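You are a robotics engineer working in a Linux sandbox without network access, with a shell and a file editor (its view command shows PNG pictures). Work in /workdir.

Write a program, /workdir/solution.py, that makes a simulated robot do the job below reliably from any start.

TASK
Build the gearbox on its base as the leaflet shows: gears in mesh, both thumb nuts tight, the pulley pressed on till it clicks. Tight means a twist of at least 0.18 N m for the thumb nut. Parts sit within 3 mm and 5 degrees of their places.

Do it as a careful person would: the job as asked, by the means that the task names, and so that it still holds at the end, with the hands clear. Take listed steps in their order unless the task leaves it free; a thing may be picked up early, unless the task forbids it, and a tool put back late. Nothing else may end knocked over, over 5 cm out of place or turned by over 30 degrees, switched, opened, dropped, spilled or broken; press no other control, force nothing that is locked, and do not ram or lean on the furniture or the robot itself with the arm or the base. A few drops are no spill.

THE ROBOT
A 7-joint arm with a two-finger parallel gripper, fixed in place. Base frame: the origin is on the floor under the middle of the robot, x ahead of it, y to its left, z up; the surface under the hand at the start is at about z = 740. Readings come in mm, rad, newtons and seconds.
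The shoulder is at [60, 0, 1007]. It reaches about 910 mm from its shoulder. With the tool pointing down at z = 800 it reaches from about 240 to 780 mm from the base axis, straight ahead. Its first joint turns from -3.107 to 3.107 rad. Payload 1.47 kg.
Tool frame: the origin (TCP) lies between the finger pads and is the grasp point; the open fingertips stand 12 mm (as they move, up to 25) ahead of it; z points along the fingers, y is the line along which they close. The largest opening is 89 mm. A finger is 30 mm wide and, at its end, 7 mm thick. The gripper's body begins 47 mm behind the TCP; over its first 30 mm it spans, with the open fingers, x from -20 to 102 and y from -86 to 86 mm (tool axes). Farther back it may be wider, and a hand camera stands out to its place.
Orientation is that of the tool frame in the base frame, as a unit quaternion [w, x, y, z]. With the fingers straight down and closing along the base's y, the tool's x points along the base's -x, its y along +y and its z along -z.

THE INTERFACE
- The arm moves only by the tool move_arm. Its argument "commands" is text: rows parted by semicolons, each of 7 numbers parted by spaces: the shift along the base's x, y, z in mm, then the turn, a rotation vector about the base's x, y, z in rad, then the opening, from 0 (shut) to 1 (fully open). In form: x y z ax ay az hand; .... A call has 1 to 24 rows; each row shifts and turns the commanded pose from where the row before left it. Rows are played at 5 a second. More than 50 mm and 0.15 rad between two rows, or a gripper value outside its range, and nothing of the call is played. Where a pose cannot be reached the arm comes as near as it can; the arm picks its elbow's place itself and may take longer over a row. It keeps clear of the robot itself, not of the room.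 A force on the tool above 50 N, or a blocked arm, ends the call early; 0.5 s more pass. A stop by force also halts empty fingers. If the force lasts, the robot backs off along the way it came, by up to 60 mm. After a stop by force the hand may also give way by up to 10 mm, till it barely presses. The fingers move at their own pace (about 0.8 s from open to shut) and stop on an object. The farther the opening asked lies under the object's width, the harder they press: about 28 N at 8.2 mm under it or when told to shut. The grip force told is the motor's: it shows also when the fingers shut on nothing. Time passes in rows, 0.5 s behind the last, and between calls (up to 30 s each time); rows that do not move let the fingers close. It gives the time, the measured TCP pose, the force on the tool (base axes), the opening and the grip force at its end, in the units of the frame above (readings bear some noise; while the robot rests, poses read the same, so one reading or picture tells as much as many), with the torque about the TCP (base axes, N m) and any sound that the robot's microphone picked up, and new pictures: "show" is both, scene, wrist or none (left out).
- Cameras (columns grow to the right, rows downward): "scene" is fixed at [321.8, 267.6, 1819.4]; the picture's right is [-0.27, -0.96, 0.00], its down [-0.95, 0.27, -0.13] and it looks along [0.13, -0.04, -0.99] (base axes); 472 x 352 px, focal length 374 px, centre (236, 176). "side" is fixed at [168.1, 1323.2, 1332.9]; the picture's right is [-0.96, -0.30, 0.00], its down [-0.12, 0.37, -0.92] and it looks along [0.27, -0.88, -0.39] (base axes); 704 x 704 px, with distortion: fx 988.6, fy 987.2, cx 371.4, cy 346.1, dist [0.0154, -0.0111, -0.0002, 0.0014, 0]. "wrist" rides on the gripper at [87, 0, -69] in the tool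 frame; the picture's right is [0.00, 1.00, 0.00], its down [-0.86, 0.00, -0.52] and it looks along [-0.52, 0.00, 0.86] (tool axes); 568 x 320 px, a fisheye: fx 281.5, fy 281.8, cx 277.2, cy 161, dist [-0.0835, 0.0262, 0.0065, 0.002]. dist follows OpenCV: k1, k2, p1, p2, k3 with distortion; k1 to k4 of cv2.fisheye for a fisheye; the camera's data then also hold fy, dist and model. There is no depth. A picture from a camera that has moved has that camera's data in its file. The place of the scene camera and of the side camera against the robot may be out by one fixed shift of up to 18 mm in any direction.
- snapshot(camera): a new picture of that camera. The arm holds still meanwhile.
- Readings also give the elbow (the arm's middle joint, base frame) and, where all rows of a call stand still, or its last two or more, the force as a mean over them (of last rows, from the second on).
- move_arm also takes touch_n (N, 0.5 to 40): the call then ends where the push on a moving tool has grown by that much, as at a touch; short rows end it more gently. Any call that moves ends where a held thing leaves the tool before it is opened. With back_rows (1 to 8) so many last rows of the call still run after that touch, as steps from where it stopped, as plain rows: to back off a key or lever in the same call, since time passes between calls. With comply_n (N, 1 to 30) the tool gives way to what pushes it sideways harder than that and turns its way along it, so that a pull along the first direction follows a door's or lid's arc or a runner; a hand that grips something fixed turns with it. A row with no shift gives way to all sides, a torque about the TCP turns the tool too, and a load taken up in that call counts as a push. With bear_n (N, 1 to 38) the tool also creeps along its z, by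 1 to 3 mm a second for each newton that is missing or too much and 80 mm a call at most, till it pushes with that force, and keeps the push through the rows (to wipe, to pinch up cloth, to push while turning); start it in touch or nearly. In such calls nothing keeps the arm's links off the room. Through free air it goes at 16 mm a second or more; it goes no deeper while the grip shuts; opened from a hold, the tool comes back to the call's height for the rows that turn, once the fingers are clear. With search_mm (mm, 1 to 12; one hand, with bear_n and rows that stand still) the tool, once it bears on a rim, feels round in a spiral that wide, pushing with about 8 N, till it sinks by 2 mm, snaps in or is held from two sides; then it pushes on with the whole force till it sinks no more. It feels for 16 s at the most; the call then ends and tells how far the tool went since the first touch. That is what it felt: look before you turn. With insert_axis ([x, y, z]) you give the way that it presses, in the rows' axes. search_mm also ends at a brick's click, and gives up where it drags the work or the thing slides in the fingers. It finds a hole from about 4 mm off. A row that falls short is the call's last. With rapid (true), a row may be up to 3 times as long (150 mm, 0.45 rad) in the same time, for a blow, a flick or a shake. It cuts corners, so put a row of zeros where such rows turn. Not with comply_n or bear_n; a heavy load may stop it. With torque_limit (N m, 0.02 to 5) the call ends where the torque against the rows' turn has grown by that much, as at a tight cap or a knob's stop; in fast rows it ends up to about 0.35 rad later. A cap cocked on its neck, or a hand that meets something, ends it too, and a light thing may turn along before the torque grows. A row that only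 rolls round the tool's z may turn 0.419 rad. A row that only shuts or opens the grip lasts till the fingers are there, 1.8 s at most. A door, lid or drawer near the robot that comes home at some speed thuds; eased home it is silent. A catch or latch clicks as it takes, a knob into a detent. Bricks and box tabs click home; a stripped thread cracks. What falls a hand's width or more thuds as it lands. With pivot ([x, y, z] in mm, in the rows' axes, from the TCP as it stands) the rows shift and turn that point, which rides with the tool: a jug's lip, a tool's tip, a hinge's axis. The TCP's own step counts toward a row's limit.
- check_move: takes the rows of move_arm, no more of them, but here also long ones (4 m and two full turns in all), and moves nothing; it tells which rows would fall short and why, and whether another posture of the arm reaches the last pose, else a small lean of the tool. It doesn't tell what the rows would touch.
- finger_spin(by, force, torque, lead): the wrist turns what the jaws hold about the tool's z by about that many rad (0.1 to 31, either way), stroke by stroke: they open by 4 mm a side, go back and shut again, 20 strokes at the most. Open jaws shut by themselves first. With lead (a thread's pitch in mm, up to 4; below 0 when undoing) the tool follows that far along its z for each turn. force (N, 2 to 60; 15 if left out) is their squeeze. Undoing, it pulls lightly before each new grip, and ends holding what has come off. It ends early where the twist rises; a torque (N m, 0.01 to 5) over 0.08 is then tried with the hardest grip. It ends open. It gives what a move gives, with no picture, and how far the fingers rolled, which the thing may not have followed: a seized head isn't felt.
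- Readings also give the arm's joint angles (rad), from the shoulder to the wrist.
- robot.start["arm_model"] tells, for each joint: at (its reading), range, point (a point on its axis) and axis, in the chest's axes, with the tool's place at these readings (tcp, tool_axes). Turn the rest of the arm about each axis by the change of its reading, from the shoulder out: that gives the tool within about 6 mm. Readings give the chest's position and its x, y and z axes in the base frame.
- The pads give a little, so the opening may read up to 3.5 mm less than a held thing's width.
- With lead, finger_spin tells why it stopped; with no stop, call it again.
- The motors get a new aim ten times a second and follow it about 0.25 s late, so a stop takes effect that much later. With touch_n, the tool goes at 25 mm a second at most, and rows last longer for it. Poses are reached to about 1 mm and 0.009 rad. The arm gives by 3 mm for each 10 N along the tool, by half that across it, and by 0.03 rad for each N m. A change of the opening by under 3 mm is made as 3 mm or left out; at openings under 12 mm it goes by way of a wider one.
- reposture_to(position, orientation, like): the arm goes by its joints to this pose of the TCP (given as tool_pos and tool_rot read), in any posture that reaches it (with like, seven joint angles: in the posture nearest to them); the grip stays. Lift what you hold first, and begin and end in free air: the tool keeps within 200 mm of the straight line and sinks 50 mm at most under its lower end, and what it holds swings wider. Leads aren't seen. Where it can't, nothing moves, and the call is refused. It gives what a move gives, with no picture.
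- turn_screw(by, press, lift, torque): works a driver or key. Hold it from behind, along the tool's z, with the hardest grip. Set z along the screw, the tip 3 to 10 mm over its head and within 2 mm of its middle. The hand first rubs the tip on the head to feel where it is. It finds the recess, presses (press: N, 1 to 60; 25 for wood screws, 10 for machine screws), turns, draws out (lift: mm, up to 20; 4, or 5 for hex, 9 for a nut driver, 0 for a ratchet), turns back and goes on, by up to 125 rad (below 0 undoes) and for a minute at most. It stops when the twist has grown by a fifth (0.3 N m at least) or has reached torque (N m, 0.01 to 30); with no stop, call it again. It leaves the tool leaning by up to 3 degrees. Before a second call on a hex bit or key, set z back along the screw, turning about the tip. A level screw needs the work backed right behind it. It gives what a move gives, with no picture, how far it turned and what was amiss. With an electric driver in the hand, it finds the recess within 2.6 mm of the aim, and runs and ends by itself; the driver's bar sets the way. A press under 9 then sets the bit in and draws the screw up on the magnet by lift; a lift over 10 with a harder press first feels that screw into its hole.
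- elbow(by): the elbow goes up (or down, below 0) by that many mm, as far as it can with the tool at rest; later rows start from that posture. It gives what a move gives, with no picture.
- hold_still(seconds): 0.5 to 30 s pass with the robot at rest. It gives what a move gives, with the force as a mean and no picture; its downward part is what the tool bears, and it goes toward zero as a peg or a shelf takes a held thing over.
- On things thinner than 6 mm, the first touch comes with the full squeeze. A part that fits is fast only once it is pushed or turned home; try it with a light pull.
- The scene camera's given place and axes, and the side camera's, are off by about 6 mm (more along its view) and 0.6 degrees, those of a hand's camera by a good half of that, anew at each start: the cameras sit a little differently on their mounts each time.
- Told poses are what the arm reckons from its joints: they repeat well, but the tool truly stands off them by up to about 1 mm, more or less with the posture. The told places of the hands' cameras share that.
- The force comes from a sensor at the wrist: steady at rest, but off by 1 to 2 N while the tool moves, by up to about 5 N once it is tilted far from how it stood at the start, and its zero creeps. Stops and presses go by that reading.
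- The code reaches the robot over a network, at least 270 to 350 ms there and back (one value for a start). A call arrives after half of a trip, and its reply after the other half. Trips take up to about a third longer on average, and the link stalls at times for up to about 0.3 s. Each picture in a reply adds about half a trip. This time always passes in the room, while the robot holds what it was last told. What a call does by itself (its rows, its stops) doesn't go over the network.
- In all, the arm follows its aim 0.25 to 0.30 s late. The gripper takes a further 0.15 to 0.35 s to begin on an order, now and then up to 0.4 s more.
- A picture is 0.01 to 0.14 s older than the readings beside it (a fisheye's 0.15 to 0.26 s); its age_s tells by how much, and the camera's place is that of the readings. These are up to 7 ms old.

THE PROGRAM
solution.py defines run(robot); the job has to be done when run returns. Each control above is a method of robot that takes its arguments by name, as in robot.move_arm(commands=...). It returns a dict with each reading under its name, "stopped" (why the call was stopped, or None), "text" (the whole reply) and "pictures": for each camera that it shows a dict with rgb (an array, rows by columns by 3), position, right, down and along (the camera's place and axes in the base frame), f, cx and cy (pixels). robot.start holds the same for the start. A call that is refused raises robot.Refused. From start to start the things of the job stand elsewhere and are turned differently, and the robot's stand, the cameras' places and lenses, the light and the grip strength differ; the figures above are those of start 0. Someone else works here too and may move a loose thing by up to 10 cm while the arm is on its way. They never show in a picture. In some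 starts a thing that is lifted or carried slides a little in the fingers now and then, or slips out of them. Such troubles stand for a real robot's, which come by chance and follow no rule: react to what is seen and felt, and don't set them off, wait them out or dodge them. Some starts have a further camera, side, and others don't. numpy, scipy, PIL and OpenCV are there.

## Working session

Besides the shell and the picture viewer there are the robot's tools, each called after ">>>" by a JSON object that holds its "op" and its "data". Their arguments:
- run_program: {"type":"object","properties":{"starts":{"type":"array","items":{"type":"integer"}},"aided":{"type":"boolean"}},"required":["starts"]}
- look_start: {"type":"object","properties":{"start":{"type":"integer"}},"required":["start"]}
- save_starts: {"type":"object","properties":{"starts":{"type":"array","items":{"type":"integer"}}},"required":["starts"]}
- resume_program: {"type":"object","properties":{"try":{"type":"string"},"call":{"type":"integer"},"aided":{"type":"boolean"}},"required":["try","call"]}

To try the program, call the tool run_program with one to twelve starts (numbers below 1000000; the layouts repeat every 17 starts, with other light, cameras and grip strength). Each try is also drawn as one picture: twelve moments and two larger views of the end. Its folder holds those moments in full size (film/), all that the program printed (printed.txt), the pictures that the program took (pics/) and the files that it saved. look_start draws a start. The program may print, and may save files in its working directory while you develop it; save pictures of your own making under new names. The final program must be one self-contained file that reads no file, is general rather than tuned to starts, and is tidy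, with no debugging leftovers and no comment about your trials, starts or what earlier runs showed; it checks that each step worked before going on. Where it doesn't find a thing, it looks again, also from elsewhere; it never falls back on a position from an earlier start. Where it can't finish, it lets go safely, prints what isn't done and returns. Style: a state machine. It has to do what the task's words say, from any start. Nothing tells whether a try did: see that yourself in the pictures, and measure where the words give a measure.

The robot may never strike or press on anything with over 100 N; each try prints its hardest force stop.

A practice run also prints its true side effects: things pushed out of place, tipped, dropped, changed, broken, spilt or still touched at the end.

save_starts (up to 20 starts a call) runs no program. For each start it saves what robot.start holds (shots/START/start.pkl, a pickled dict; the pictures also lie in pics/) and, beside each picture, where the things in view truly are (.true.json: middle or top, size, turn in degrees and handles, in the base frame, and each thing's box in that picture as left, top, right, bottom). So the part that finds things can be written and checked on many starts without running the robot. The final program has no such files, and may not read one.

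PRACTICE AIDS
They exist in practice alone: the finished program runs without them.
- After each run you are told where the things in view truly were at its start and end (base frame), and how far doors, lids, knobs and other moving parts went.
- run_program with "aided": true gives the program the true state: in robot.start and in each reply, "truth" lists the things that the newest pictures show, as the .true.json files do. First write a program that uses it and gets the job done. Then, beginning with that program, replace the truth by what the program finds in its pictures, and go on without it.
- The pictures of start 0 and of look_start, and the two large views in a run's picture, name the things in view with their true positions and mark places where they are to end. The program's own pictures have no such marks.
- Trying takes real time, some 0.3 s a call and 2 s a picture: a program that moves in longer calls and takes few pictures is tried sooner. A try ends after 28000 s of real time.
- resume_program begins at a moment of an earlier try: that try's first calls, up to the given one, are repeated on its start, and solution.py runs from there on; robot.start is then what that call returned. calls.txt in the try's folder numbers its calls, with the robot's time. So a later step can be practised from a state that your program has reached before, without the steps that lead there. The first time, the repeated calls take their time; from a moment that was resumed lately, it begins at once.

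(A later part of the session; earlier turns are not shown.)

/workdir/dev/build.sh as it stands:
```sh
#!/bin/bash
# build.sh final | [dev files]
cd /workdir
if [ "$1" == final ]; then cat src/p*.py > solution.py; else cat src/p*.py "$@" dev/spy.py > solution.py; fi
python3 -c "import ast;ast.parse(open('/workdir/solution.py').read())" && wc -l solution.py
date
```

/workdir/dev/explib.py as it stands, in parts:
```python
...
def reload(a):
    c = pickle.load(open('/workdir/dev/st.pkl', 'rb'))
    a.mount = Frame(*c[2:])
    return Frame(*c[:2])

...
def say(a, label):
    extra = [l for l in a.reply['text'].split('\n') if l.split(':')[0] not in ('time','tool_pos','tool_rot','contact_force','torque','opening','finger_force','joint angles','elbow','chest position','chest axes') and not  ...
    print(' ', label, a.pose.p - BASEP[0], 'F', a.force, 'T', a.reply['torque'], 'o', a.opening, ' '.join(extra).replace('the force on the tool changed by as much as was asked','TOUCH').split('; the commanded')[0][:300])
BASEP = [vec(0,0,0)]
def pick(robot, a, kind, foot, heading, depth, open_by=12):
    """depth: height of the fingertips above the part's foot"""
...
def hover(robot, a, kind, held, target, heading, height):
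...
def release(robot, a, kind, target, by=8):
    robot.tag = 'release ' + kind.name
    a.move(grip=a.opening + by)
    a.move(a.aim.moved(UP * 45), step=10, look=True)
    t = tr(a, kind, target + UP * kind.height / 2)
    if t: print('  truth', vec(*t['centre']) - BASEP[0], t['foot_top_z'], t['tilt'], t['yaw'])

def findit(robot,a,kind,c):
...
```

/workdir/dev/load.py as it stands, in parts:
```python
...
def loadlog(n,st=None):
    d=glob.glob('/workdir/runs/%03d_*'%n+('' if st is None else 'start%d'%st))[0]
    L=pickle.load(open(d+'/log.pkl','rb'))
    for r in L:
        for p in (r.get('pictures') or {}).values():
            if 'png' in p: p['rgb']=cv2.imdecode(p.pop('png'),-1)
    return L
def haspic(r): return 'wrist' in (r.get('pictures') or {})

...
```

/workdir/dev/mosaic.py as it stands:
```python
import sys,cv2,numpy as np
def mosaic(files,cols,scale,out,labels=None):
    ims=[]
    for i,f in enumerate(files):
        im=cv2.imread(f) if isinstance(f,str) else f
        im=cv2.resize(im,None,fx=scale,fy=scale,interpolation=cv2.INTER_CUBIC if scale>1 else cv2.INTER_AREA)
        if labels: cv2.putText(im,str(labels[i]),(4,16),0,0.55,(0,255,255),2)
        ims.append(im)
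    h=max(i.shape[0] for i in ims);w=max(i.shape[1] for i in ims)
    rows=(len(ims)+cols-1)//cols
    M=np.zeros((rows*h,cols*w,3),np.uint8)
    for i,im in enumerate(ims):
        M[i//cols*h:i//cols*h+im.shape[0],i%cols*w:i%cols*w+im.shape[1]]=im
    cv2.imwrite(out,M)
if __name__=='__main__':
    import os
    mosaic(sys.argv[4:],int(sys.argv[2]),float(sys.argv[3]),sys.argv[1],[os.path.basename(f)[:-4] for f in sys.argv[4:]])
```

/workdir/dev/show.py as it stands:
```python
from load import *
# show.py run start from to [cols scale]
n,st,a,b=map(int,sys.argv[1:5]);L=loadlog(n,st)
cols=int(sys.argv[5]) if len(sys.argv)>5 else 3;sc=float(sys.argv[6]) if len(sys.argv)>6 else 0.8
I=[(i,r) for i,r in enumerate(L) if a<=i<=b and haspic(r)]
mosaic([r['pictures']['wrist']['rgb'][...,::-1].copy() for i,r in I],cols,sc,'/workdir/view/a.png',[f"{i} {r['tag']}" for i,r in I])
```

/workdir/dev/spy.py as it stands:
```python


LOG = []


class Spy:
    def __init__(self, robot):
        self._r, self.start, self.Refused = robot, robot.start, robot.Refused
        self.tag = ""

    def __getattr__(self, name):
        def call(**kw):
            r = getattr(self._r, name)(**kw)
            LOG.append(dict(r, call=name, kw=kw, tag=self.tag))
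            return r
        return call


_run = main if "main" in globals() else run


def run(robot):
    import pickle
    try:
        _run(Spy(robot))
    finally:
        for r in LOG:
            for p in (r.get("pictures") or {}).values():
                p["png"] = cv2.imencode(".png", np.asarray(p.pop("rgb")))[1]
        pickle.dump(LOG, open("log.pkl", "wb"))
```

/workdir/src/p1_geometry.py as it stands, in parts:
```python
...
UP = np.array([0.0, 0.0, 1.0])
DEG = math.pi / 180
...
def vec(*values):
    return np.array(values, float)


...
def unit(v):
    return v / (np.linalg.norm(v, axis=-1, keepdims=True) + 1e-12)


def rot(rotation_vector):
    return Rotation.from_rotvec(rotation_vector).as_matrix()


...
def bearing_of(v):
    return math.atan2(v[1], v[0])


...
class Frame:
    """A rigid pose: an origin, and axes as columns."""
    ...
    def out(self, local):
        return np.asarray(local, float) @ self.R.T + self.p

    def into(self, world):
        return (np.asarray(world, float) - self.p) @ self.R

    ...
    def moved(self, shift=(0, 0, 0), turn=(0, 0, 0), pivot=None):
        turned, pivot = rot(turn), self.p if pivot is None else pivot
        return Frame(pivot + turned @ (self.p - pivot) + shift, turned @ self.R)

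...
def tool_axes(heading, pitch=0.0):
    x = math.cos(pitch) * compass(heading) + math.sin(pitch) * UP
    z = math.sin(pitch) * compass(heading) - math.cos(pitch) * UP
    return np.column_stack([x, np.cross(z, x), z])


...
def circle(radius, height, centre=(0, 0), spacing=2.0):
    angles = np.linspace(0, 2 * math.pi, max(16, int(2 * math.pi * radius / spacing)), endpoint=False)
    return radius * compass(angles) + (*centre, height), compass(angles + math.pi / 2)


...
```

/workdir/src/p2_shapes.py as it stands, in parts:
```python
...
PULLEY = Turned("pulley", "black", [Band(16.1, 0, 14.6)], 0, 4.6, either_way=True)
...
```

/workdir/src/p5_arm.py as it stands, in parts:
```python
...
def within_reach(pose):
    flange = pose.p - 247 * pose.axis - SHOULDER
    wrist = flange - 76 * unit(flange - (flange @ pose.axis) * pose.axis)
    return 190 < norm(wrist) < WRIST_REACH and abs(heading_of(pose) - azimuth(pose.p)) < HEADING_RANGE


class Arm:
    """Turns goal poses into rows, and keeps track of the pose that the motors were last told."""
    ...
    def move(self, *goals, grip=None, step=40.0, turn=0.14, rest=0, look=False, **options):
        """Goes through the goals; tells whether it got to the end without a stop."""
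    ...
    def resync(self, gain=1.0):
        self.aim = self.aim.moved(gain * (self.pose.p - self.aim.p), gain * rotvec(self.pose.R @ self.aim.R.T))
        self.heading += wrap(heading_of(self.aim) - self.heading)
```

```bash
cd /workdir && head -c 1500 runs/011_start16/printed.txt; tail -1 runs/011_start16/calls.txt;  python3 dev/show.py 11 16 0 54 3 0.8
```

```text
dict_keys(['stopped', 'text', 'time', 'tool_pos', 'tool_rot', 'contact_force', 'mean force', 'torque', 'opening', 'finger_force', 'joint angles', 'elbow', "joints allow a turn about the tool's z of", 'chest position', 'chest axes', 'truth', 'pictures', 'arm_model'])
  spin [-0.72 80.04 93.83] F [-0.1 -1.   0.4] T [0.15, -0.02, 0.0] o 41.9 mean force: [-0.17, -1.06, 0.39] fingers rolled: 6.283 strokes: 3
678.6 None 1.667
dict_keys(['stopped', 'text', 'time', 'tool_pos', 'tool_rot', 'contact_force', 'mean force', 'torque', 'opening', 'finger_force', 'joint angles', 'elbow', 'chest position', 'chest axes', 'fingers rolled', 'strokes', 'truth', 'pictures'])
[([483.0, 50.0, 830.0], 32.0, 0, [822.0, 837.0])]
  spin [-0.92 79.44 92.33] F [-0.3 -0.4  0.4] T [0.07, -0.05, 0.01] o 41.9 mean force: [-0.16, -0.42, 0.43] fingers rolled: 6.283 strokes: 3
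708.9 None 1.676
[([483.0, 50.0, 828.0], 32.0, 0, [821.0, 836.0])]
  spin [-0.92 79.64 91.23] F [-0.1  0.   0.4] T [0.0, -0.02, 0.02] o 41.9 mean force: [-0.12, -0.02, 0.55] fingers rolled: 6.283 strokes: 3
739.0 None 1.665
[([483.0, 50.0, 827.0], 33.0, 0, [820.0, 835.0])]
  spin [-1.12 80.34 90.03] F [ 0.1 -0.2  0.4] T [0.02, 0.02, 0.01] o 41.9 mean force: [0.18, 0.02, 0.48] fingers rolled: 6.283 strokes: 3
769.4 None 1.674
[([483.0, 50.0, 826.0], 35.0, 0, [818.0, 833.0])]
  spin [-0.72 80.14 90.13] F [-0.1 -0.3  0.6] T [0.04, -0.01, 0.01] o 41.9 mean force: [-0.24, -0.34, 0.04] fingers rolled: 6.283 strokes: 3
799.4 None 1.672
[([483.0, 280 846.0 s move_arm
```

View /workdir/view/a.png

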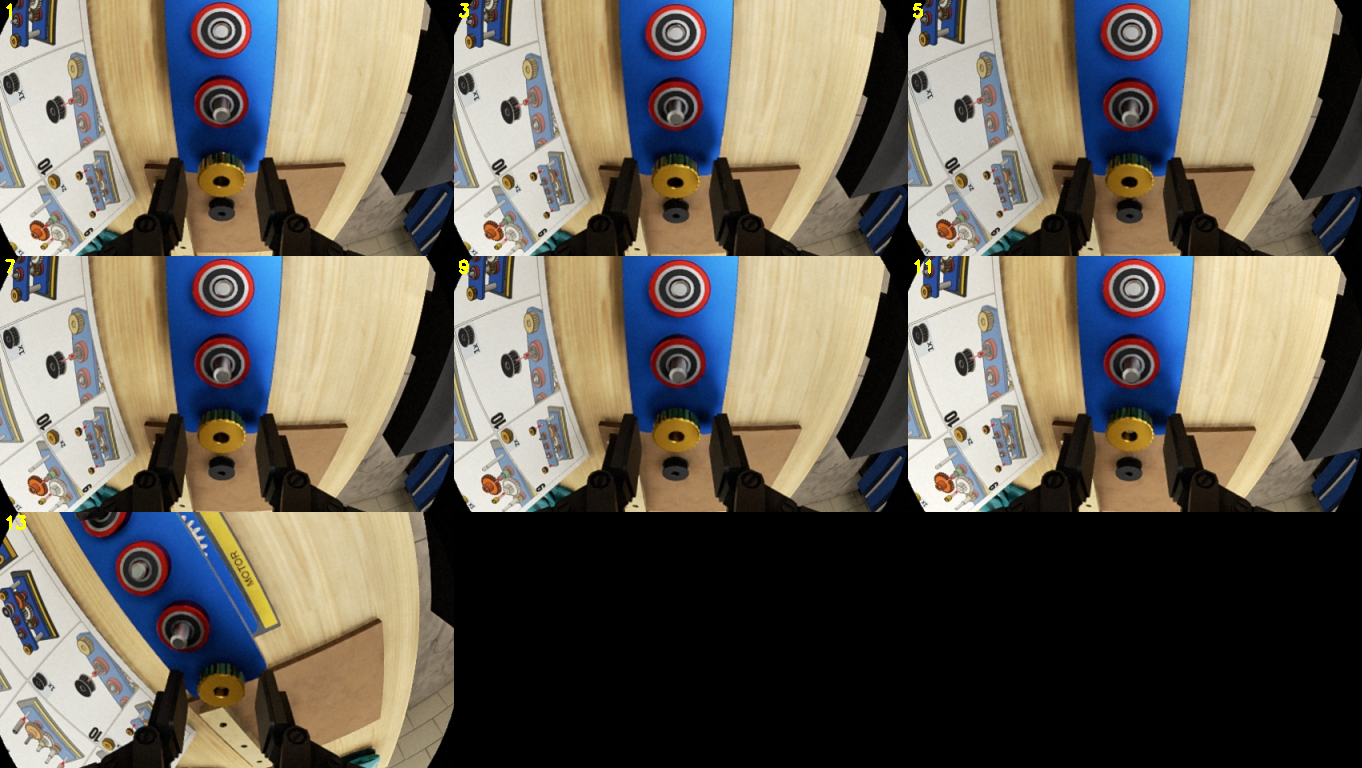

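```bash
cd /workdir
cat > dev/exp4.py <<'E'

def nut(a): print([ (t['centre'],t['yaw'],t['tilt'],t['foot_top_z'],t['size']) for t in a.reply['truth'] if 'nut' in t['name'] or 'pull' in t['name']])
def main(robot):
    a = Arm(robot)
    base = reload(a); base = base.moved((-1.3,0.1,0.5),(0,0,.01)); a.mount = a.mount.moved(UP*-0.5); BASEP[0] = base.p
    a.move(grip=0)
    for k in range(8):
        a.move(a.aim.moved(turn=-UP*.7*DEG),rest=2); print(round(a.pose.yaw/DEG,1),a.reply['torque'][2],end='; ')
    a.move(grip=42,look=True); nut(a)
    a.move(a.aim.moved(UP*50))
    for kind, foot, h, depth, y, z, hov, h2, rim in [(PULLEY,(487,170),-90,4,-38.45,62,24,-90,18)]:
        if len(foot)==2: foot=findit(robot,a,kind,foot)
        held = pick(robot, a, kind, vec(*foot), h * DEG, depth, 12)
        target = base.out((0, y, z))
        held = hover(robot, a, kind, held, target, h2 * DEG, hov)
        a.move(a.aim.moved(UP * -((a.pose @ held).p[2]-target[2]+3)), step=2, touch_n=4); say(a, 'down'); print('  foot', (a.pose @ held).p - target)
        for f in (5,10,15,20,26,32):
            a.move(rest=8, bear_n=f); a.resync(); say(a, 'bear %d'%f); print('  foot', (a.pose @ held).p - target, [k for k in a.reply if 'sou' in k])
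        release(robot, a, kind, target); nut(a)
E
dev/build.sh dev/explib.py dev/exp4.py
```

```text
854 solution.py
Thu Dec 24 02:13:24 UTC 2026
```

>>> {"op": "resume_program", "data": {"try": "011_start16", "call": 280, "aided": true}}

```text
start 16: the program ran to its end; ended at 909 s after 31 calls; force stops 0; side effects: none; picture: runs/012_start16/film.png
truly, at the start (base frame, mm): flange bearing middle [500.0, 228.0, 757.0], turned 149.0 degrees; flange bearing middle [418.0, 280.0, 757.0], turned -90.0 degrees; flange bearing middle [366.0, 254.0, 757.0], turned -7.0 degrees; flange bearing middle [414.0, 203.0, 757.0], turned -173.0 degrees; flange bearing middle [360.0, 160.0, 757.0], turned -90.0 degrees; flange bearing middle [460.0, 289.0, 757.0], turned -88.0 degrees; pinion shaft middle [463.0, 331.0, 779.0], turned 1.0 degrees; plain shaft middle [542.0, 220.0, 787.0], turned -90.0 degrees; hex shaft middle [542.0, 160.0, 794.0], turned -90.0 degrees; double gear middle [369.0, -246.0, 763.0], turned -47.0 degrees; wide spacer middle [584.0, -340.0, 749.0], turned -89.0 degrees; output gear middle [466.0, -436.0, 752.0], turned -146.0 degrees; narrow spacer middle [543.0, -224.0, 757.0], turned -39.0 degrees; long standoff middle [524.0, -188.0, 775.0], turned 150.0 degrees; long standoff middle [542.0, -256.0, 775.0], turned -90.0 degrees; bearing plate middle [470.0, -280.0, 764.0], turned -90.0 degrees
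truly, at the end (base frame, mm): flange bearing middle [483.0, 9.0, 764.0], turned 61.0 degrees; flange bearing middle [484.0, -30.0, 764.0], turned -90.0 degrees; flange bearing middle [483.0, 9.0, 817.0], turned -6.0 degrees; flange bearing middle [484.0, -68.0, 764.0], turned -172.0 degrees; flange bearing middle [484.0, -30.0, 817.0], turned 91.0 degrees; flange bearing middle [485.0, -68.0, 817.0], turned -86.0 degrees; pinion shaft middle [483.0, 9.0, 797.0], turned -103.0 degrees; plain shaft middle [484.0, -30.0, 793.0], turned 92.0 degrees; hex shaft middle [485.0, -68.0, 800.0], turned -87.0 degrees; double gear middle [484.0, -30.0, 784.0], turned -16.0 degrees; wide spacer middle [484.0, -69.0, 778.0], turned -60.0 degrees; output gear middle [485.0, -68.0, 796.0], turned -148.0 degrees; long standoff middle [483.0, 50.0, 786.0], turned 149.0 degrees; long standoff middle [485.0, -109.0, 786.0], turned -100.0 degrees; bearing plate middle [484.0, -30.0, 813.0], turned -89.0 degrees; thumb nut middle [483.0, 50.0, 823.0], turned 12.0 degrees
-118.6 0.16; -119.5 0.18; -120.2 0.19; -120.7 0.18; -121.4 0.18; -122.2 0.2; -123.0 0.19; -123.3 0.16; [([483.0, 50.0, 823.0], 12.0, 0, [816.0, 831.0], [28.0, 28.0, 15.0])]
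found [482.23 177.94 750.8 ] 0.7788242850111694
pulley fit [-0.15  0.19  0.71] 0.78
  shut 31.7 28.5 held [-0.13  0.35 28.49] seen [ 0.06  0.13 28.49] 0.73
  in hand [-0.18  0.19 28.49] 0.62 free [-1.86 -0.   30.23] [ 0.02  0.02 -1.  ] 0.7
  err [ 0.14  0.56 23.96]
  down [  0.93 -38.26  92.73] F [-0.6  0.   1.6] T [-0.01, 0.0, 0.02] o 31.7 stopped in row 14: TOUCH
  foot [0.44 0.36 2.26]
  bear 5 [  1.03 -38.26  92.63] F [-1.8  0.5  4.9] T [-0.03, 0.06, 0.02] o 31.7 mean force: [-1.69, 0.15, 4.77]
  foot [0.54 0.36 2.16] []
  bear 10 [  1.23 -38.36  92.43] F [-3.9  0.5  9.6] T [0.02, 0.13, 0.02] o 31.7 mean force: [-3.72, 0.43, 9.2]
  foot [0.74 0.26 1.96] []
  bear 15 [  1.23 -38.46  92.23] F [-5.   0.1 14.4] T [0.02, 0.17, 0.02] o 31.7 mean force: [-5.71, 0.58, 14.27]
  foot [0.78 0.12 1.76] []
  bear 20 [  1.63 -38.56  91.03] F [-6.4  1.4 18.1] T [0.11, 0.13, 0.02] o 31.7 mean force: [-7.13, 0.53, 18.76] heard: snap
  foot [1.26 0.02 0.56] []
  bear 26 [  1.53 -38.46  88.13] F [-11.4   0.8  26.1] T [0.05, 0.21, 0.02] o 31.1 mean force: [-10.43, 0.84, 24.3]
  foot [ 1.16  0.12 -2.34] []
  bear 32 [  1.53 -38.86  86.33] F [-13.    1.2  30.6] T [0.05, 0.44, 0.02] o 31.7 mean force: [-13.05, 1.23, 30.72]
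  foot [ 0.96 -0.32 -4.14] []
[([483.0, 50.0, 823.0], 12.0, 0, [816.0, 831.0], [28.0, 28.0, 15.0])]
```

```bash
cd /workdir && head -c 1100 runs/012_start16/printed.txt; tail -1 runs/012_start16/calls.txt; ls runs/012_start16/film
```

```text
-118.6 0.16; -119.5 0.18; -120.2 0.19; -120.7 0.18; -121.4 0.18; -122.2 0.2; -123.0 0.19; -123.3 0.16; [([483.0, 50.0, 823.0], 12.0, 0, [816.0, 831.0], [28.0, 28.0, 15.0])]
found [482.23 177.94 750.8 ] 0.7788242850111694
pulley fit [-0.15  0.19  0.71] 0.78
  shut 31.7 28.5 held [-0.13  0.35 28.49] seen [ 0.06  0.13 28.49] 0.73
  in hand [-0.18  0.19 28.49] 0.62 free [-1.86 -0.   30.23] [ 0.02  0.02 -1.  ] 0.7
  err [ 0.14  0.56 23.96]
  down [  0.93 -38.26  92.73] F [-0.6  0.   1.6] T [-0.01, 0.0, 0.02] o 31.7 stopped in row 14: TOUCH
  foot [0.44 0.36 2.26]
  bear 5 [  1.03 -38.26  92.63] F [-1.8  0.5  4.9] T [-0.03, 0.06, 0.02] o 31.7 mean force: [-1.69, 0.15, 4.77]
  foot [0.54 0.36 2.16] []
  bear 10 [  1.23 -38.36  92.43] F [-3.9  0.5  9.6] T [0.02, 0.13, 0.02] o 31.7 mean force: [-3.72, 0.43, 9.2]
  foot [0.74 0.26 1.96] []
  bear 15 [  1.23 -38.46  92.23] F [-5.   0.1 14.4] T [0.02, 0.17, 0.02] o 31.7 mean force: [-5.71, 0.58, 14.27]
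  foot [0.78 0.12 1.76] []
  bear 20 [  1.63 -38.56  91.03] F [-6.4  1.4 18.1] T [0.11, 0.13, 0.02] o 31.7 mean force: [-7.13, 0.53, 18.76] heard311 908.3 s move_arm
00_649s.png
01_649s.png
02_709s.png
03_709s.png
04_769s.png
05_769s.png
06_830s.png
07_830s.png
08_874s.png
09_874s.png
10_909s.png
11_909s.png
```

View /workdir/runs/012_start16/film.png

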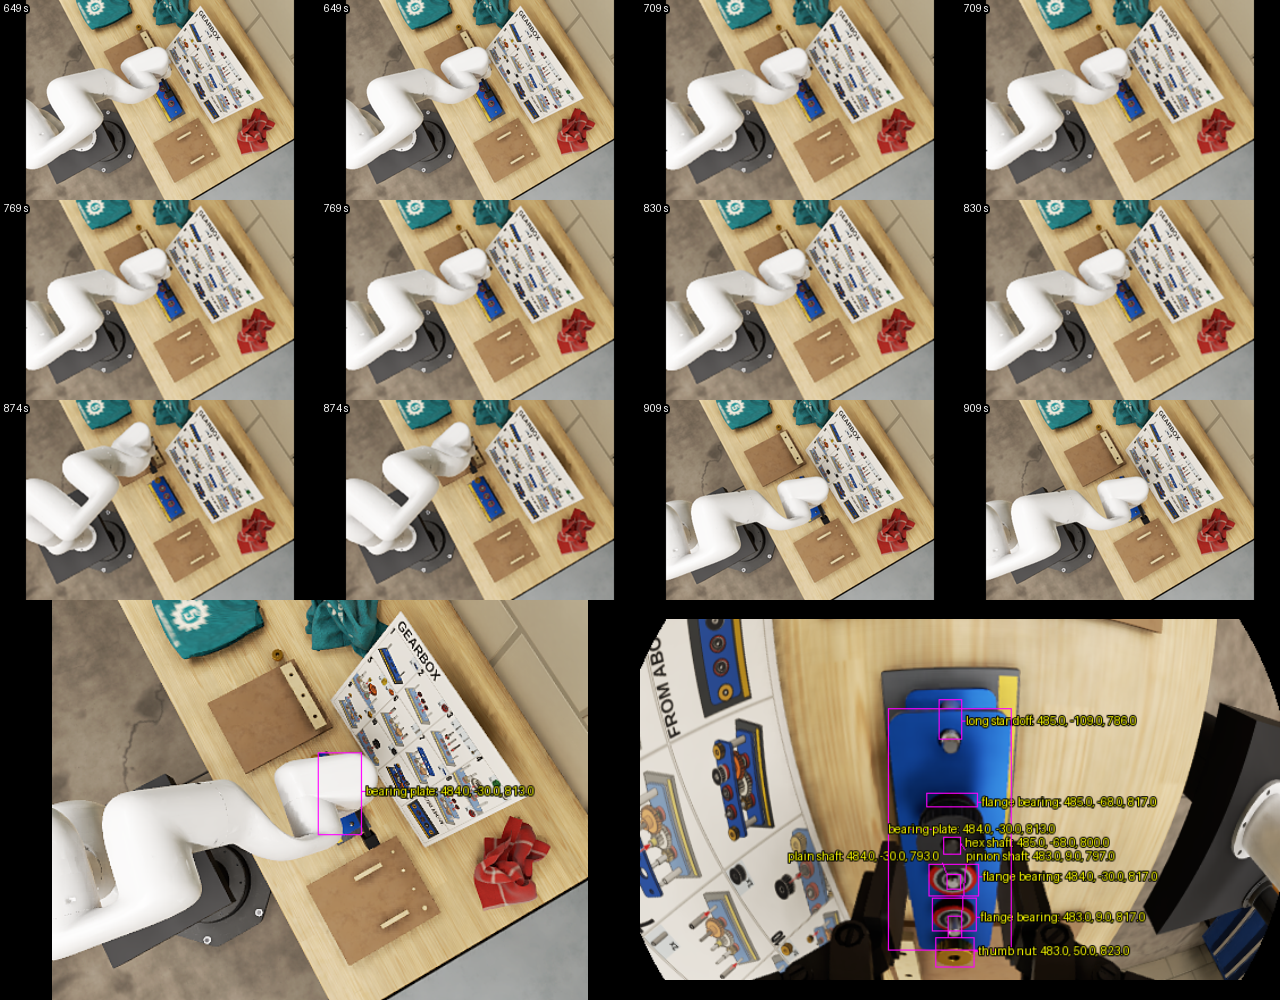

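```bash
cd /workdir
cat > dev/exp4.py <<'E'

def nut(a): print([ (t['yaw']) for t in a.reply['truth'] if 'nut' in t['name'] or 'plate' in t['name']], 'heard' in a.reply['text'])
def main(robot):
    a = Arm(robot)
    base = reload(a); base = base.moved((-1.3,0.1,0.5),(0,0,.01)); a.mount = a.mount.moved(UP*-0.5); BASEP[0] = base.p
    for k in range(3): a.move(rest=3); print(a.reply['torque'])
    a.move(grip=0)
    for sgn,n in ((1,12),(-1,32)):
      for k in range(n):
        a.move(a.aim.moved(turn=sgn*UP*3*DEG),show='wrist' if k%4==3 else 'none'); print(round(a.pose.yaw/DEG),a.reply['torque'][2],'H' if 'heard' in a.reply['text'] else '',end='; ')
        if k%4==3: nut(a)
    a.move(grip=42,look=True); nut(a)
E
dev/build.sh dev/explib.py dev/exp4.py
```

```text
847 solution.py
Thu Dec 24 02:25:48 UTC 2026
```

>>> {"op": "resume_program", "data": {"try": "011_start16", "call": 280, "aided": true}}

```text
start 16: the program ran to its end; ended at 916 s after 50 calls; force stops 0; side effects: none; picture: runs/013_start16/film.png
truly, at the start (base frame, mm): flange bearing middle [500.0, 228.0, 757.0], turned 149.0 degrees; flange bearing middle [418.0, 280.0, 757.0], turned -90.0 degrees; flange bearing middle [366.0, 254.0, 757.0], turned -7.0 degrees; flange bearing middle [414.0, 203.0, 757.0], turned -173.0 degrees; flange bearing middle [360.0, 160.0, 757.0], turned -90.0 degrees; flange bearing middle [460.0, 289.0, 757.0], turned -88.0 degrees; pinion shaft middle [463.0, 331.0, 779.0], turned 1.0 degrees; plain shaft middle [542.0, 220.0, 787.0], turned -90.0 degrees; hex shaft middle [542.0, 160.0, 794.0], turned -90.0 degrees; double gear middle [369.0, -246.0, 763.0], turned -47.0 degrees; wide spacer middle [584.0, -340.0, 749.0],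 turned -89.0 degrees; output gear middle [466.0, -436.0, 752.0], turned -146.0 degrees; narrow spacer middle [543.0, -224.0, 757.0], turned -39.0 degrees; long standoff middle [524.0, -188.0, 775.0], turned 150.0 degrees; long standoff middle [542.0, -256.0, 775.0], turned -90.0 degrees; bearing plate middle [470.0, -280.0, 764.0], turned -90.0 degrees
truly, at the end (base frame, mm): flange bearing middle [483.0, 9.0, 764.0], turned 61.0 degrees; flange bearing middle [484.0, -30.0, 764.0], turned -90.0 degrees; flange bearing middle [483.0, 9.0, 817.0], turned -6.0 degrees; flange bearing middle [484.0, -68.0, 764.0], turned -172.0 degrees; flange bearing middle [483.0, -30.0, 817.0], turned 90.0 degrees; flange bearing middle [484.0, -68.0, 817.0], turned -87.0 degrees; pinion shaft middle [483.0, 9.0, 797.0], turned -103.0 degrees; plain shaft middle [484.0, -30.0, 793.0], turned 92.0 degrees; hex shaft middle [484.0, -68.0, 800.0], turned -88.0 degrees; double gear middle [483.0, -30.0, 784.0], turned -16.0 degrees; wide spacer middle [484.0, -69.0, 778.0], turned -61.0 degrees; output gear middle [484.0, -68.0, 796.0], turned -148.0 degrees; long standoff middle [483.0, 50.0, 786.0], turned 149.0 degrees; long standoff middle [485.0, -109.0, 786.0], turned -100.0 degrees; bearing plate middle [484.0, -30.0, 813.0], turned -89.0 degrees; thumb nut middle [483.0, 50.0, 825.0], turned -13.0 degrees
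[0.06, -0.01, 0.02]
[0.06, -0.06, 0.02]
[0.04, 0.0, 0.02]
-116 -0.1 ; -112 -0.07 ; -110 -0.05 ; -106 -0.04 ; [-89.0, 27.0] False
-103 -0.02 ; -100 -0.02 ; -98 -0.01 ; -94 0.0 ; [-89.0, 40.0] False
-91 0.01 ; -88 -0.01 ; -86 0.02 ; -82 0.0 ; [-89.0, 52.0] False
-85 0.02 ; -88 0.04 ; -91 0.04 ; -94 0.07 ; [-89.0, 40.0] False
-97 0.05 ; -100 0.07 ; -103 0.08 ; -106 0.1 ; [-89.0, 28.0] False
-109 0.11 ; -112 0.13 ; -115 0.19 ; -118 0.17 ; [-89.0, 16.0] False
-121 0.23 ; -124 0.25 ; -127 0.27 ; -130 0.21 ; [-89.0, 12.0] False
-133 0.3 ; -136 0.32 ; -139 0.26 ; -142 0.17 ; [-89.0, 11.0] False
-145 0.22 ; -148 0.21 ; -151 0.19 ; -154 0.26 ; [-89.0, 10.0] False
-157 0.28 ; -160 0.26 ; -163 0.21 ; -166 0.28 ; [-89.0, 9.0] False
-169 0.28 ; -172 0.25 ; -176 0.01 ; -178 0.05 ; [-89.0, -13.0] False
[-89.0, -13.0] False
```

```bash
cd /workdir && cat > dev/t1.py <<'E'
from load import *
for i,r in enumerate(loadlog(13,16)):
    if i>=22 or i<6: print(i,r['tool_pos'],r['contact_force'],r['torque'],r['opening'],r['finger_force'],[(t['centre'],t['yaw'],t['tilt'],t['foot_top_z']) for t in r['truth'] if 'nut' in t['name']] if haspic(r) else '')
E
python3 dev/t1.py; python3 dev/show.py 13 16 27 54 3 0.9
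```

```text
0 [482.4, 50.1, 851.4] [-0.1, -0.4, 0.5] [0.06, -0.01, 0.02] 41.6 0.1 
1 [482.4, 50.1, 851.4] [-0.5, -0.4, 0.3] [0.06, -0.06, 0.02] 41.6 0.0 
2 [482.4, 50.1, 851.4] [-0.1, -0.3, 0.4] [0.04, 0.0, 0.02] 41.6 0.1 
3 [482.3, 50.1, 851.5] [-0.5, -0.3, 0.6] [0.05, 0.02, 0.02] 28.1 27.6 
4 [482.3, 50.0, 851.5] [-0.2, -0.1, 0.7] [0.05, -0.02, -0.1] 28.1 28.3 
5 [482.3, 50.0, 851.5] [-0.1, -0.2, 0.6] [0.04, -0.01, -0.07] 28.1 27.9 
22 [482.4, 49.9, 851.5] [-0.4, -0.2, 0.5] [0.03, -0.06, 0.08] 28.1 28.3 
23 [482.4, 49.9, 851.5] [-0.2, -0.2, 0.5] [0.03, -0.03, 0.1] 28.1 28.5 [([483.0, 50.0, 823.0], 28.0, 0, [816.0, 831.0])]
24 [482.4, 50.0, 851.5] [-0.4, -0.4, 1.0] [0.06, -0.05, 0.11] 28.1 27.8 
25 [482.4, 50.0, 851.5] [-0.2, -0.3, 0.5] [0.07, 0.0, 0.13] 28.1 28.1 
26 [482.3, 50.0, 851.5] [0.0, -0.4, 1.2] [0.04, -0.03, 0.19] 28.1 28.1 
27 [482.3, 50.1, 851.5] [-0.1, -0.3, 0.2] [0.04, -0.03, 0.17] 28.1 28.1 [([483.0, 50.0, 823.0], 16.0, 0, [816.0, 831.0])]
28 [482.4, 50.1, 851.5] [0.2, -0.2, 0.5] [0.03, 0.03, 0.23] 28.1 27.7 
29 [482.4, 50.2, 851.5] [-0.1, -0.5, 0.9] [0.05, -0.02, 0.25] 28.1 28.0 
30 [482.3, 50.3, 851.5] [-0.2, -0.5, 0.4] [0.03, -0.06, 0.27] 28.1 27.0 
31 [482.4, 50.4, 851.5] [-0.3, -0.2, 0.8] [0.06, -0.04, 0.21] 27.5 27.8 [([483.0, 50.0, 823.0], 12.0, 0, [816.0, 831.0])]
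32 [482.4, 50.5, 851.5] [0.2, -0.6, 0.8] [0.05, 0.03, 0.3] 27.5 28.2 
33 [482.4, 50.4, 851.5] [-0.4, -0.8, 0.9] [0.02, -0.03, 0.32] 28.1 27.8 
34 [482.5, 50.5, 851.5] [-0.3, -0.5, 0.9] [0.06, -0.03, 0.26] 28.1 28.6 
35 [482.6, 50.5, 851.5] [-0.2, -0.3, 0.6] [0.05, 0.0, 0.17] 28.1 27.6 [([483.0, 50.0, 823.0], 11.0, 0, [816.0, 831.0])]
36 [482.6, 50.6, 851.5] [-0.3, -0.1, 0.4] [0.0, -0.04, 0.22] 28.1 28.1 
37 [482.7, 50.6, 851.5] [-0.5, -0.5, 0.9] [0.07, -0.04, 0.21] 27.5 27.7 
38 [482.3, 50.4, 851.5] [-0.7, -0.7, 0.5] [0.02, -0.05, 0.19] 28.1 27.8 
39 [482.2, 50.4, 851.6] [-0.4, -0.7, 0.8] [0.04, 0.04, 0.26] 28.1 27.3 [([483.0, 50.0, 823.0], 10.0, 0, [816.0, 831.0])]
40 [482.3, 50.5, 851.6] [-0.2, -0.5, 0.9] [0.04, 0.0, 0.28] 28.1 28.0 
41 [482.3, 50.5, 851.6] [0.0, -0.3, 0.7] [0.05, -0.01, 0.26] 28.1 28.1 
42 [482.4, 50.6, 851.6] [-0.4, -0.7, 0.8] [0.13, -0.03, 0.21] 27.5 28.2 
43 [482.4, 50.6, 851.6] [0.4, -0.4, 0.6] [0.06, 0.06, 0.28] 28.1 27.9 [([483.0, 50.0, 823.0], 9.0, 0, [816.0, 831.0])]
44 [482.3, 50.6, 852.1] [0.3, 0.3, 2.6] [0.03, -0.06, 0.28] 28.1 27.8 
45 [482.1, 50.5, 851.9] [-0.9, 0.7, 3.6] [0.04, 0.0, 0.25] 28.1 27.8 
46 [482.7, 50.4, 852.1] [-1.0, 0.1, 3.4] [0.19, 0.01, -0.01] 28.1 27.5 
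47 [482.1, 50.5, 852.1] [1.1, 0.9, 1.0] [0.28, -0.14, 0.01] 28.1 28.2 
48 [482.2, 50.5, 852.1] [-0.2, 0.0, 3.6] [0.04, 0.0, 0.05] 28.1 27.7 [([483.0, 50.0, 825.0], -13.0, 0, [817.0, 832.0])]
49 [482.2, 50.5, 851.1] [-0.4, -0.6, 0.6] [0.08, -0.05, 0.03] 41.6 0.1 [([483.0, 50.0, 825.0], -13.0, 0, [817.0, 832.0])]
```

View /workdir/view/a.png

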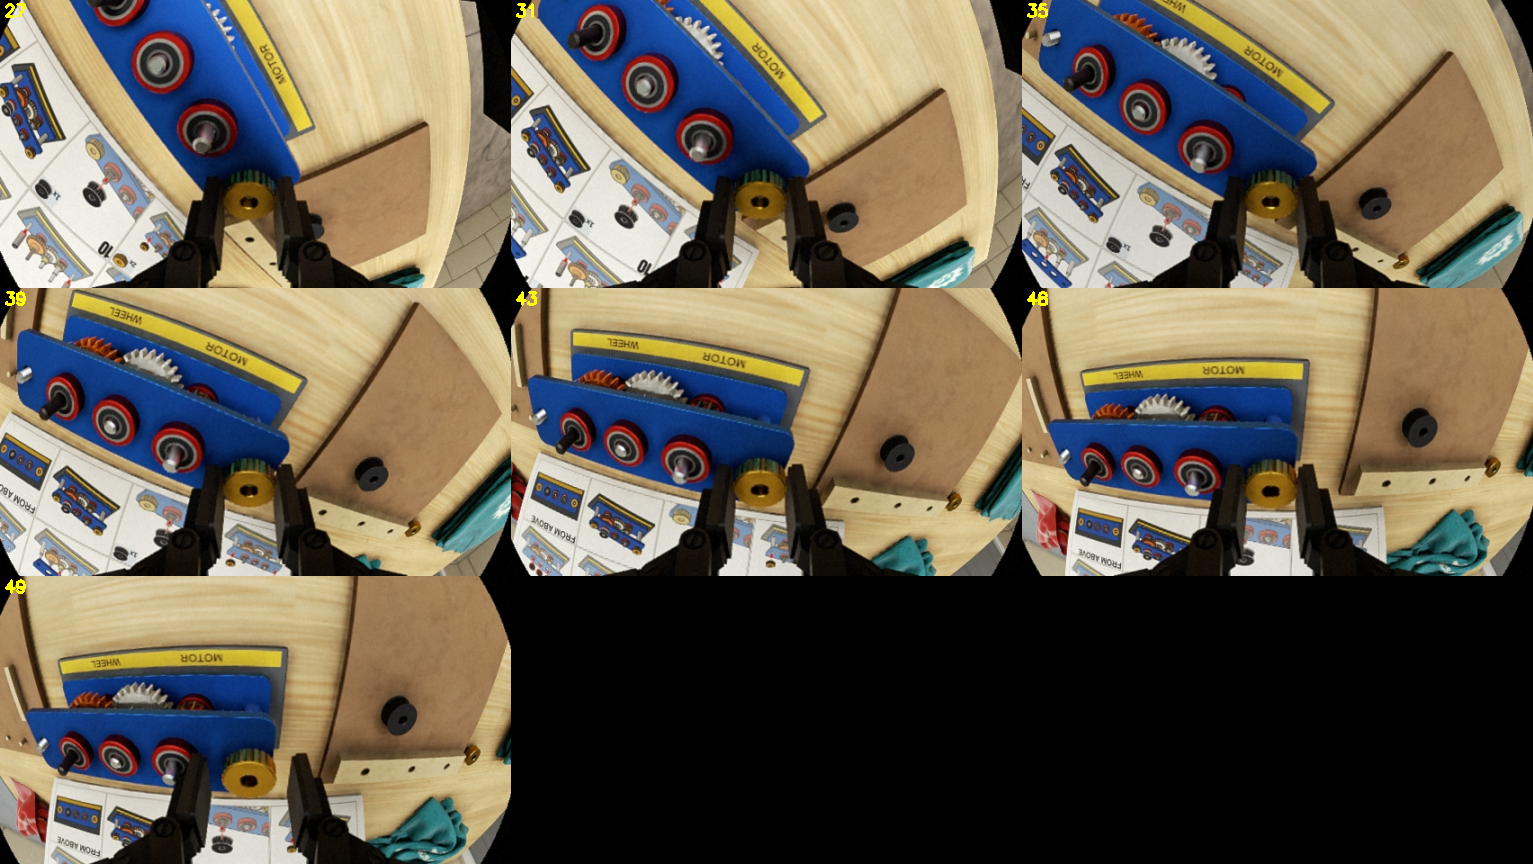

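```bash
cd /workdir && cat > dev/t1.py <<'E'
from load import *
L=loadlog(13,16)
for i in (44,46): print(L[i]['text'][:1500],'\n')
print([ (i,r['text'][r['text'].find('heard'):][:40]) for n in (7,8,9,10,11,12,13) for i,r in enumerate(loadlog(n,16)) if 'heard' in r['text']])
print([ (k,r[k]) for r in loadlog(12,16) if 'heard' in r['text'] for k in r if k not in ('text','truth','pictures','kw')])
for r in loadlog(11,16)[-2:-1]: print(r['text'])
print([(i,[(t['centre'],t['yaw'],t['foot_top_z']) for t in r['truth'] if 'nut' in t['name']]) for i,r in enumerate(L) if i>42])
E
python3 dev/t1.py
```

```text
time: 900.0
tool_pos: [482.3, 50.6, 852.1]
tool_rot: [0.011, -0.099, 0.995, -0.013]
contact_force: [0.3, 0.3, 2.6]
torque: [0.03, -0.06, 0.28]
opening: 28.1
finger_force: 27.8
joint angles: [1.637, 0.604, -1.564, 2.342, 0.754, 0.923, 2.519]
elbow: [101.0, 170.2, 1248.0]
joints allow a turn about the tool's z of: [0.698, -6.109]
chest position: [-0.0, -0.1, 1007.0]
chest axes: [[1.0, 0.0001, 0.0], [-0.0001, 1.0, 0.0], [0.0, 0.0, 1.0]] 

time: 906.7
tool_pos: [482.7, 50.4, 852.1]
tool_rot: [0.008, 0.987, 0.159, 0.01]
contact_force: [-1.0, 0.1, 3.4]
torque: [0.19, 0.01, -0.01]
opening: 28.1
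finger_force: 27.5
joint angles: [1.342, 0.049, -1.22, 2.388, 0.047, 0.717, -0.23]
elbow: [115.1, 21.0, 1299.2]
joints allow a turn about the tool's z of: [4.014, -2.793]
chest position: [-0.1, -0.1, 1007.0]
chest axes: [[1.0, 0.0, 0.0001], [0.0, 1.0, 0.0], [-0.0001, 0.0, 1.0]] 

[(26, 'heard: snap')]
[('stopped', None), ('time', 898.3), ('tool_pos', [485.4, -68.7, 853.3]), ('tool_rot', [0.002, -0.706, 0.708, -0.004]), ('contact_force', [-6.4, 1.4, 18.1]), ('mean force', [-7.13, 0.53, 18.76]), ('torque', [0.11, 0.13, 0.02]), ('opening', 31.7), ('finger_force', 27.6), ('joint angles', [-0.129, 0.038, -0.031, 2.358, 0.002, 0.738, 1.414]), ('elbow', [122.9, -10.1, 1298.0]), ("joints allow a turn about the tool's z of", [1.571, -4.363]), ('chest position', [-0.4, 0.0, 1007.0]), ('chest axes', [[1.0, 0.0, 0.0004], [0.0, 1.0, -0.0001], [-0.0004, 0.0001, 1.0]]), ('heard', 'snap'), ('call', 'move_arm'), ('tag', 'hover pulley')]
time: 844.8
tool_pos: [482.3, 49.8, 851.4]
tool_rot: [0.015, -0.512, 0.859, -0.007]
contact_force: [-0.3, -0.5, 0.3]
mean force: [-0.25, -0.35, 0.41]
torque: [0.07, -0.04, 0.03]
opening: 41.6
finger_force: 0.0
joint angles: [0.082, 0.009, 0.035, 2.403, -0.003, 0.696, 2.187]
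elbow: [115.0, 5.8, 1300.1]
chest position: [-0.0, -0.1, 1007.0]
chest axes: [[1.0, 0.0, 0.0], [0.0, 1.0, 0.0], [0.0, 0.0, 1.0]]
fingers rolled: 0.367
strokes: 2
stopped: the twist at the wrist rose to the torque asked for
[(43, [([483.0, 50.0, 823.0], 9.0, [816.0, 831.0])]), (44, [([483.0, 50.0, 823.0], 8.0, [816.0, 831.0])]), (45, [([483.0, 50.0, 823.0], 8.0, [816.0, 831.0])]), (46, [([483.0, 50.0, 824.0], -176.0, [816.0, 831.0])]), (47, [([483.0, 50.0, 825.0], -10.0, [817.0, 832.0])]), (48, [([483.0, 50.0, 825.0], -13.0, [817.0, 832.0])]), (49, [([483.0, 50.0, 825.0], -13.0, [817.0, 832.0])])]
```

```bash
cd /workdir
cat > dev/exp5.py <<'E'

def main(robot):
    a = Arm(robot)
    cam=vec(*robot.start['pictures']['side']['position']); p=vec(390,600,930)
    a.move(Frame(vec(470, 50, 1020), tool_axes(0, 25 * DEG)))
    d=unit(cam-(p+UP*90)); R=tool_axes(bearing_of(d),math.asin(d[2]))
    for roll,op in ((0,89),(0,40),(0,14),(90,14),(90,70),(-90,30)):
        a.move(Frame(p,R@rot(UP*roll*DEG)),grip=op,rest=5)
        robot.snapshot(camera='side')
    for h,t,p in [(0,62,(470,0,900)),(60,62,(470,0,900)),(100,55,(470,0,900)),(0,-28,(470,0,900)),(90,-28,(470,0,900)),(130,-28,(470,0,900)),(130,30,(470,0,900)),(-130,45,(470,0,900)),(0,0,(330,0,880)),(0,45,(330,0,880))]:
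        g=Frame(vec(*p),tool_axes(h*DEG,t*DEG)); t0=a.reply['time']; a.move(g); print(h,t,p,within_reach(g),a.pose.p-g.p,a.reply['joint angles'],a.reply['elbow'],a.reply['stopped'],round(a.reply['time']-t0))
    pickle.dump({k:v for k,v in robot.start.items() if k!='pictures'},open('/workdir/dev/start0.pkl','wb'))
E
dev/build.sh dev/explib.py dev/exp5.py
```

```text
847 solution.py
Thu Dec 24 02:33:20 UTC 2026
```

>>> {"op": "run_program", "data": {"starts": [0], "aided": true}}

```text
start 0: the program ran to its end; ended at 76 s after 27 calls; force stops 0; side effects: none; picture: runs/014_start0/film.png
truly, at the start (base frame, mm): flange bearing middle [472.0, 514.0, 757.0], turned -117.0 degrees; flange bearing middle [589.0, 372.0, 757.0], turned 156.0 degrees; flange bearing middle [590.0, 325.0, 757.0], turned 95.0 degrees; flange bearing middle [518.0, 420.0, 757.0], turned -90.0 degrees; flange bearing middle [460.0, 360.0, 757.0], turned -90.0 degrees; flange bearing middle [523.0, 548.0, 746.0], turned 2.0 degrees; pinion shaft middle [630.0, 550.0, 779.0], turned 170.0 degrees; plain shaft middle [642.0, 420.0, 787.0], turned -90.0 degrees; hex shaft middle [642.0, 360.0, 794.0], turned -90.0 degrees; double gear middle [459.0, 29.0, 761.0], turned -127.0 degrees; wide spacer middle [463.0, -211.0, 746.0], turned -157.0 degrees; output gear middle [708.0, -188.0, 752.0], turned 51.0 degrees; narrow spacer middle [477.0, -113.0, 757.0], turned 69.0 degrees; long standoff middle [521.0, 48.0, 747.0], turned -180.0 degrees; long standoff middle [642.0, -56.0, 775.0], turned -90.0 degrees; bearing plate middle [570.0, -80.0, 764.0], turned -90.0 degrees
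truly, at the end (base frame, mm): flange bearing middle [472.0, 514.0, 757.0], turned -117.0 degrees; flange bearing middle [589.0, 372.0, 757.0], turned 156.0 degrees; flange bearing middle [590.0, 325.0, 757.0], turned 95.0 degrees; flange bearing middle [518.0, 420.0, 757.0], turned -90.0 degrees; flange bearing middle [460.0, 360.0, 757.0], turned -90.0 degrees; flange bearing middle [523.0, 548.0, 746.0], turned 2.0 degrees; pinion shaft middle [630.0, 550.0, 779.0], turned 170.0 degrees; plain shaft middle [642.0, 420.0, 787.0], turned -90.0 degrees; hex shaft middle [642.0, 360.0, 794.0], turned -90.0 degrees; double gear middle [459.0, 29.0, 761.0], turned -127.0 degrees; wide spacer middle [463.0, -211.0, 746.0], turned -157.0 degrees; output gear middle [708.0, -188.0, 752.0], turned 51.0 degrees; narrow spacer middle [477.0, -113.0, 757.0], turned 69.0 degrees; long standoff middle [521.0, 48.0, 747.0], turned -180.0 degrees; long standoff middle [642.0, -56.0, 775.0], turned -90.0 degrees; bearing plate middle [570.0, -80.0, 764.0], turned -90.0 degrees
0 62 (470, 0, 900) False [ 1.5  1.5 -0.6] [-2.091, 1.007, 1.747, 2.887, -2.653, 0.667, 1.784] [-16.0, -235.9, 1172.0] None 9
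60 62 (470, 0, 900) True [ 0.3 -0.9 -0.7] [-1.553, 0.922, 1.136, 2.115, -2.704, -0.674, 1.138] [111.9, -245.7, 1166.0] None 4
100 55 (470, 0, 900) True [ 0.2 -0.4 -0.6] [-0.846, 0.906, 0.665, 1.508, -2.805, -1.337, 0.974] [254.1, -170.0, 1155.0] None 3
0 -28 (470, 0, 900) True [ 0.6 -0.5  0.3] [0.337, 0.92, -0.677, 1.218, -2.738, -1.649, 2.819] [313.9, 54.1, 1152.0] None 5
90 -28 (470, 0, 900) True [ 0.3 -1.2 -0.3] [1.115, 0.876, -1.312, 1.749, -2.752, -1.091, 1.337] [208.1, 188.1, 1183.9] None 4
130 -28 (470, 0, 900) True [ 0.4 -0.2 -0.4] [1.422, 0.679, -1.529, 2.084, -2.683, -0.719, 0.592] [138.9, 175.9, 1234.2] None 3
130 30 (470, 0, 900) True [0.5 0.3 0.1] [0.316, 0.892, -0.885, 1.449, -2.33, -1.658, 0.164] [309.1, 39.0, 1165.0] None 2
-130 45 (470, 0, 900) True [-2.4 -1.2 -0.8] [0.663, 1.087, -1.215, 1.347, -2.515, -1.642, 3.07] [300.9, 126.1, 1126.9] None 7
0 0 (330, 0, 880) True [-0.2  0.2 -0.5] [1.506, 0.503, -1.815, 2.405, -2.538, -0.962, 2.424] [119.1, 126.9, 1269.9] None 2
0 45 (330, 0, 880) False [ 0.   0.2 -0.1] [2.416, 0.787, -3.061, 3.163, -1.864, -0.487, 1.398] [-65.0, 117.0, 1251.0] None 2
```

```bash
cd /workdir && cat > dev/t1.py <<'E'
from load import *
L=loadlog(14,0);ims=[]
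for i,r in enumerate(L):
    if r['call']=='snapshot':
        m=L[i-1];p=r['pictures']['side'];T=Frame(vec(*m['tool_pos']),Rotation.from_quat(np.roll(m['tool_rot'],-1)).as_matrix())
        C=Frame(vec(*p['position']),np.array([p['right'],p['down'],p['along']]).T)
        ax=1 if abs(T.R[:,0]@C.axis)>.7 else 0
        s=2;U,Z=np.meshgrid(np.arange(-130,130,1/s),np.arange(-260,45,1/s));P=np.zeros(U.shape+(3,));P[...,ax]=U;P[...,2]=Z
        q=C.into(T.out(P));xy=q[...,:2]/q[...,2:];r2=(xy**2).sum(-1,keepdims=True);px=xy*(1+p['dist'][0]*r2)*(p['f'],p['fy'])+(p['cx'],p['cy'])
        im=cv2.remap(p['rgb'][...,::-1].copy(),px.astype(np.float32),None,cv2.INTER_CUBIC);im=(255*(im/255.)**.6).astype(np.uint8)
        for u in range(-120,130,20):
            cv2.putText(im,str(u),((u+130)*s-12,12),0,.35,(0,0,255),1)
            for z in range(-240,45,20): cv2.circle(im,((u+130)*s,(z+260)*s),2 if u==0 or z==0 else 1,(0,0,255),-1)
        for z in range(-240,45,20): cv2.putText(im,str(z),(0,(z+260)*s-3),0,.35,(0,0,255),1)
        ims.append(im)
mosaic(ims,3,1,'view/a.png')
print(pickle.load(open('dev/start0.pkl','rb'))['arm_model'])
E
python3 dev/t1.py
```

```text
{'at': [-1.67429, -0.76882, 1.02887, 1.94901, 0.63914, 1.63904, 2.38918], 'range': [[-3.05433, 3.05433], [-2.02458, 2.05949], [-3.05433, 3.05433], [-0.05236, 3.15905], [-3.05433, 3.05433], [-1.65806, 3.10669], [-3.05433, 3.05433]], 'point': [[60.0, 0.0, 0.0], [60.0, 0.0, 0.0], [81.0, 202.6, 210.6], [123.8, 178.6, 229.4], [402.2, -17.6, 314.7], [402.2, -17.6, 314.7], [457.7, -69.5, 217.7]], 'axis': [[0.0, 0.0, 1.0], [0.9946, -0.1033, 0.0], [0.0718, 0.6916, 0.7187], [0.5766, 0.5592, -0.5957], [0.7298, -0.6803, 0.0679], [0.6819, 0.7315, -0.0008], [-0.0008, -0.0003, -1.0]], 'slides': [False, False, False, False, False, False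, False], 'tcp': [457.6, -69.5, 67.9], 'tool_axes': [[-1.0, -0.0021, 0.0008], [-0.0021, 1.0, -0.0003], [-0.0008, -0.0003, -1.0]]}
```

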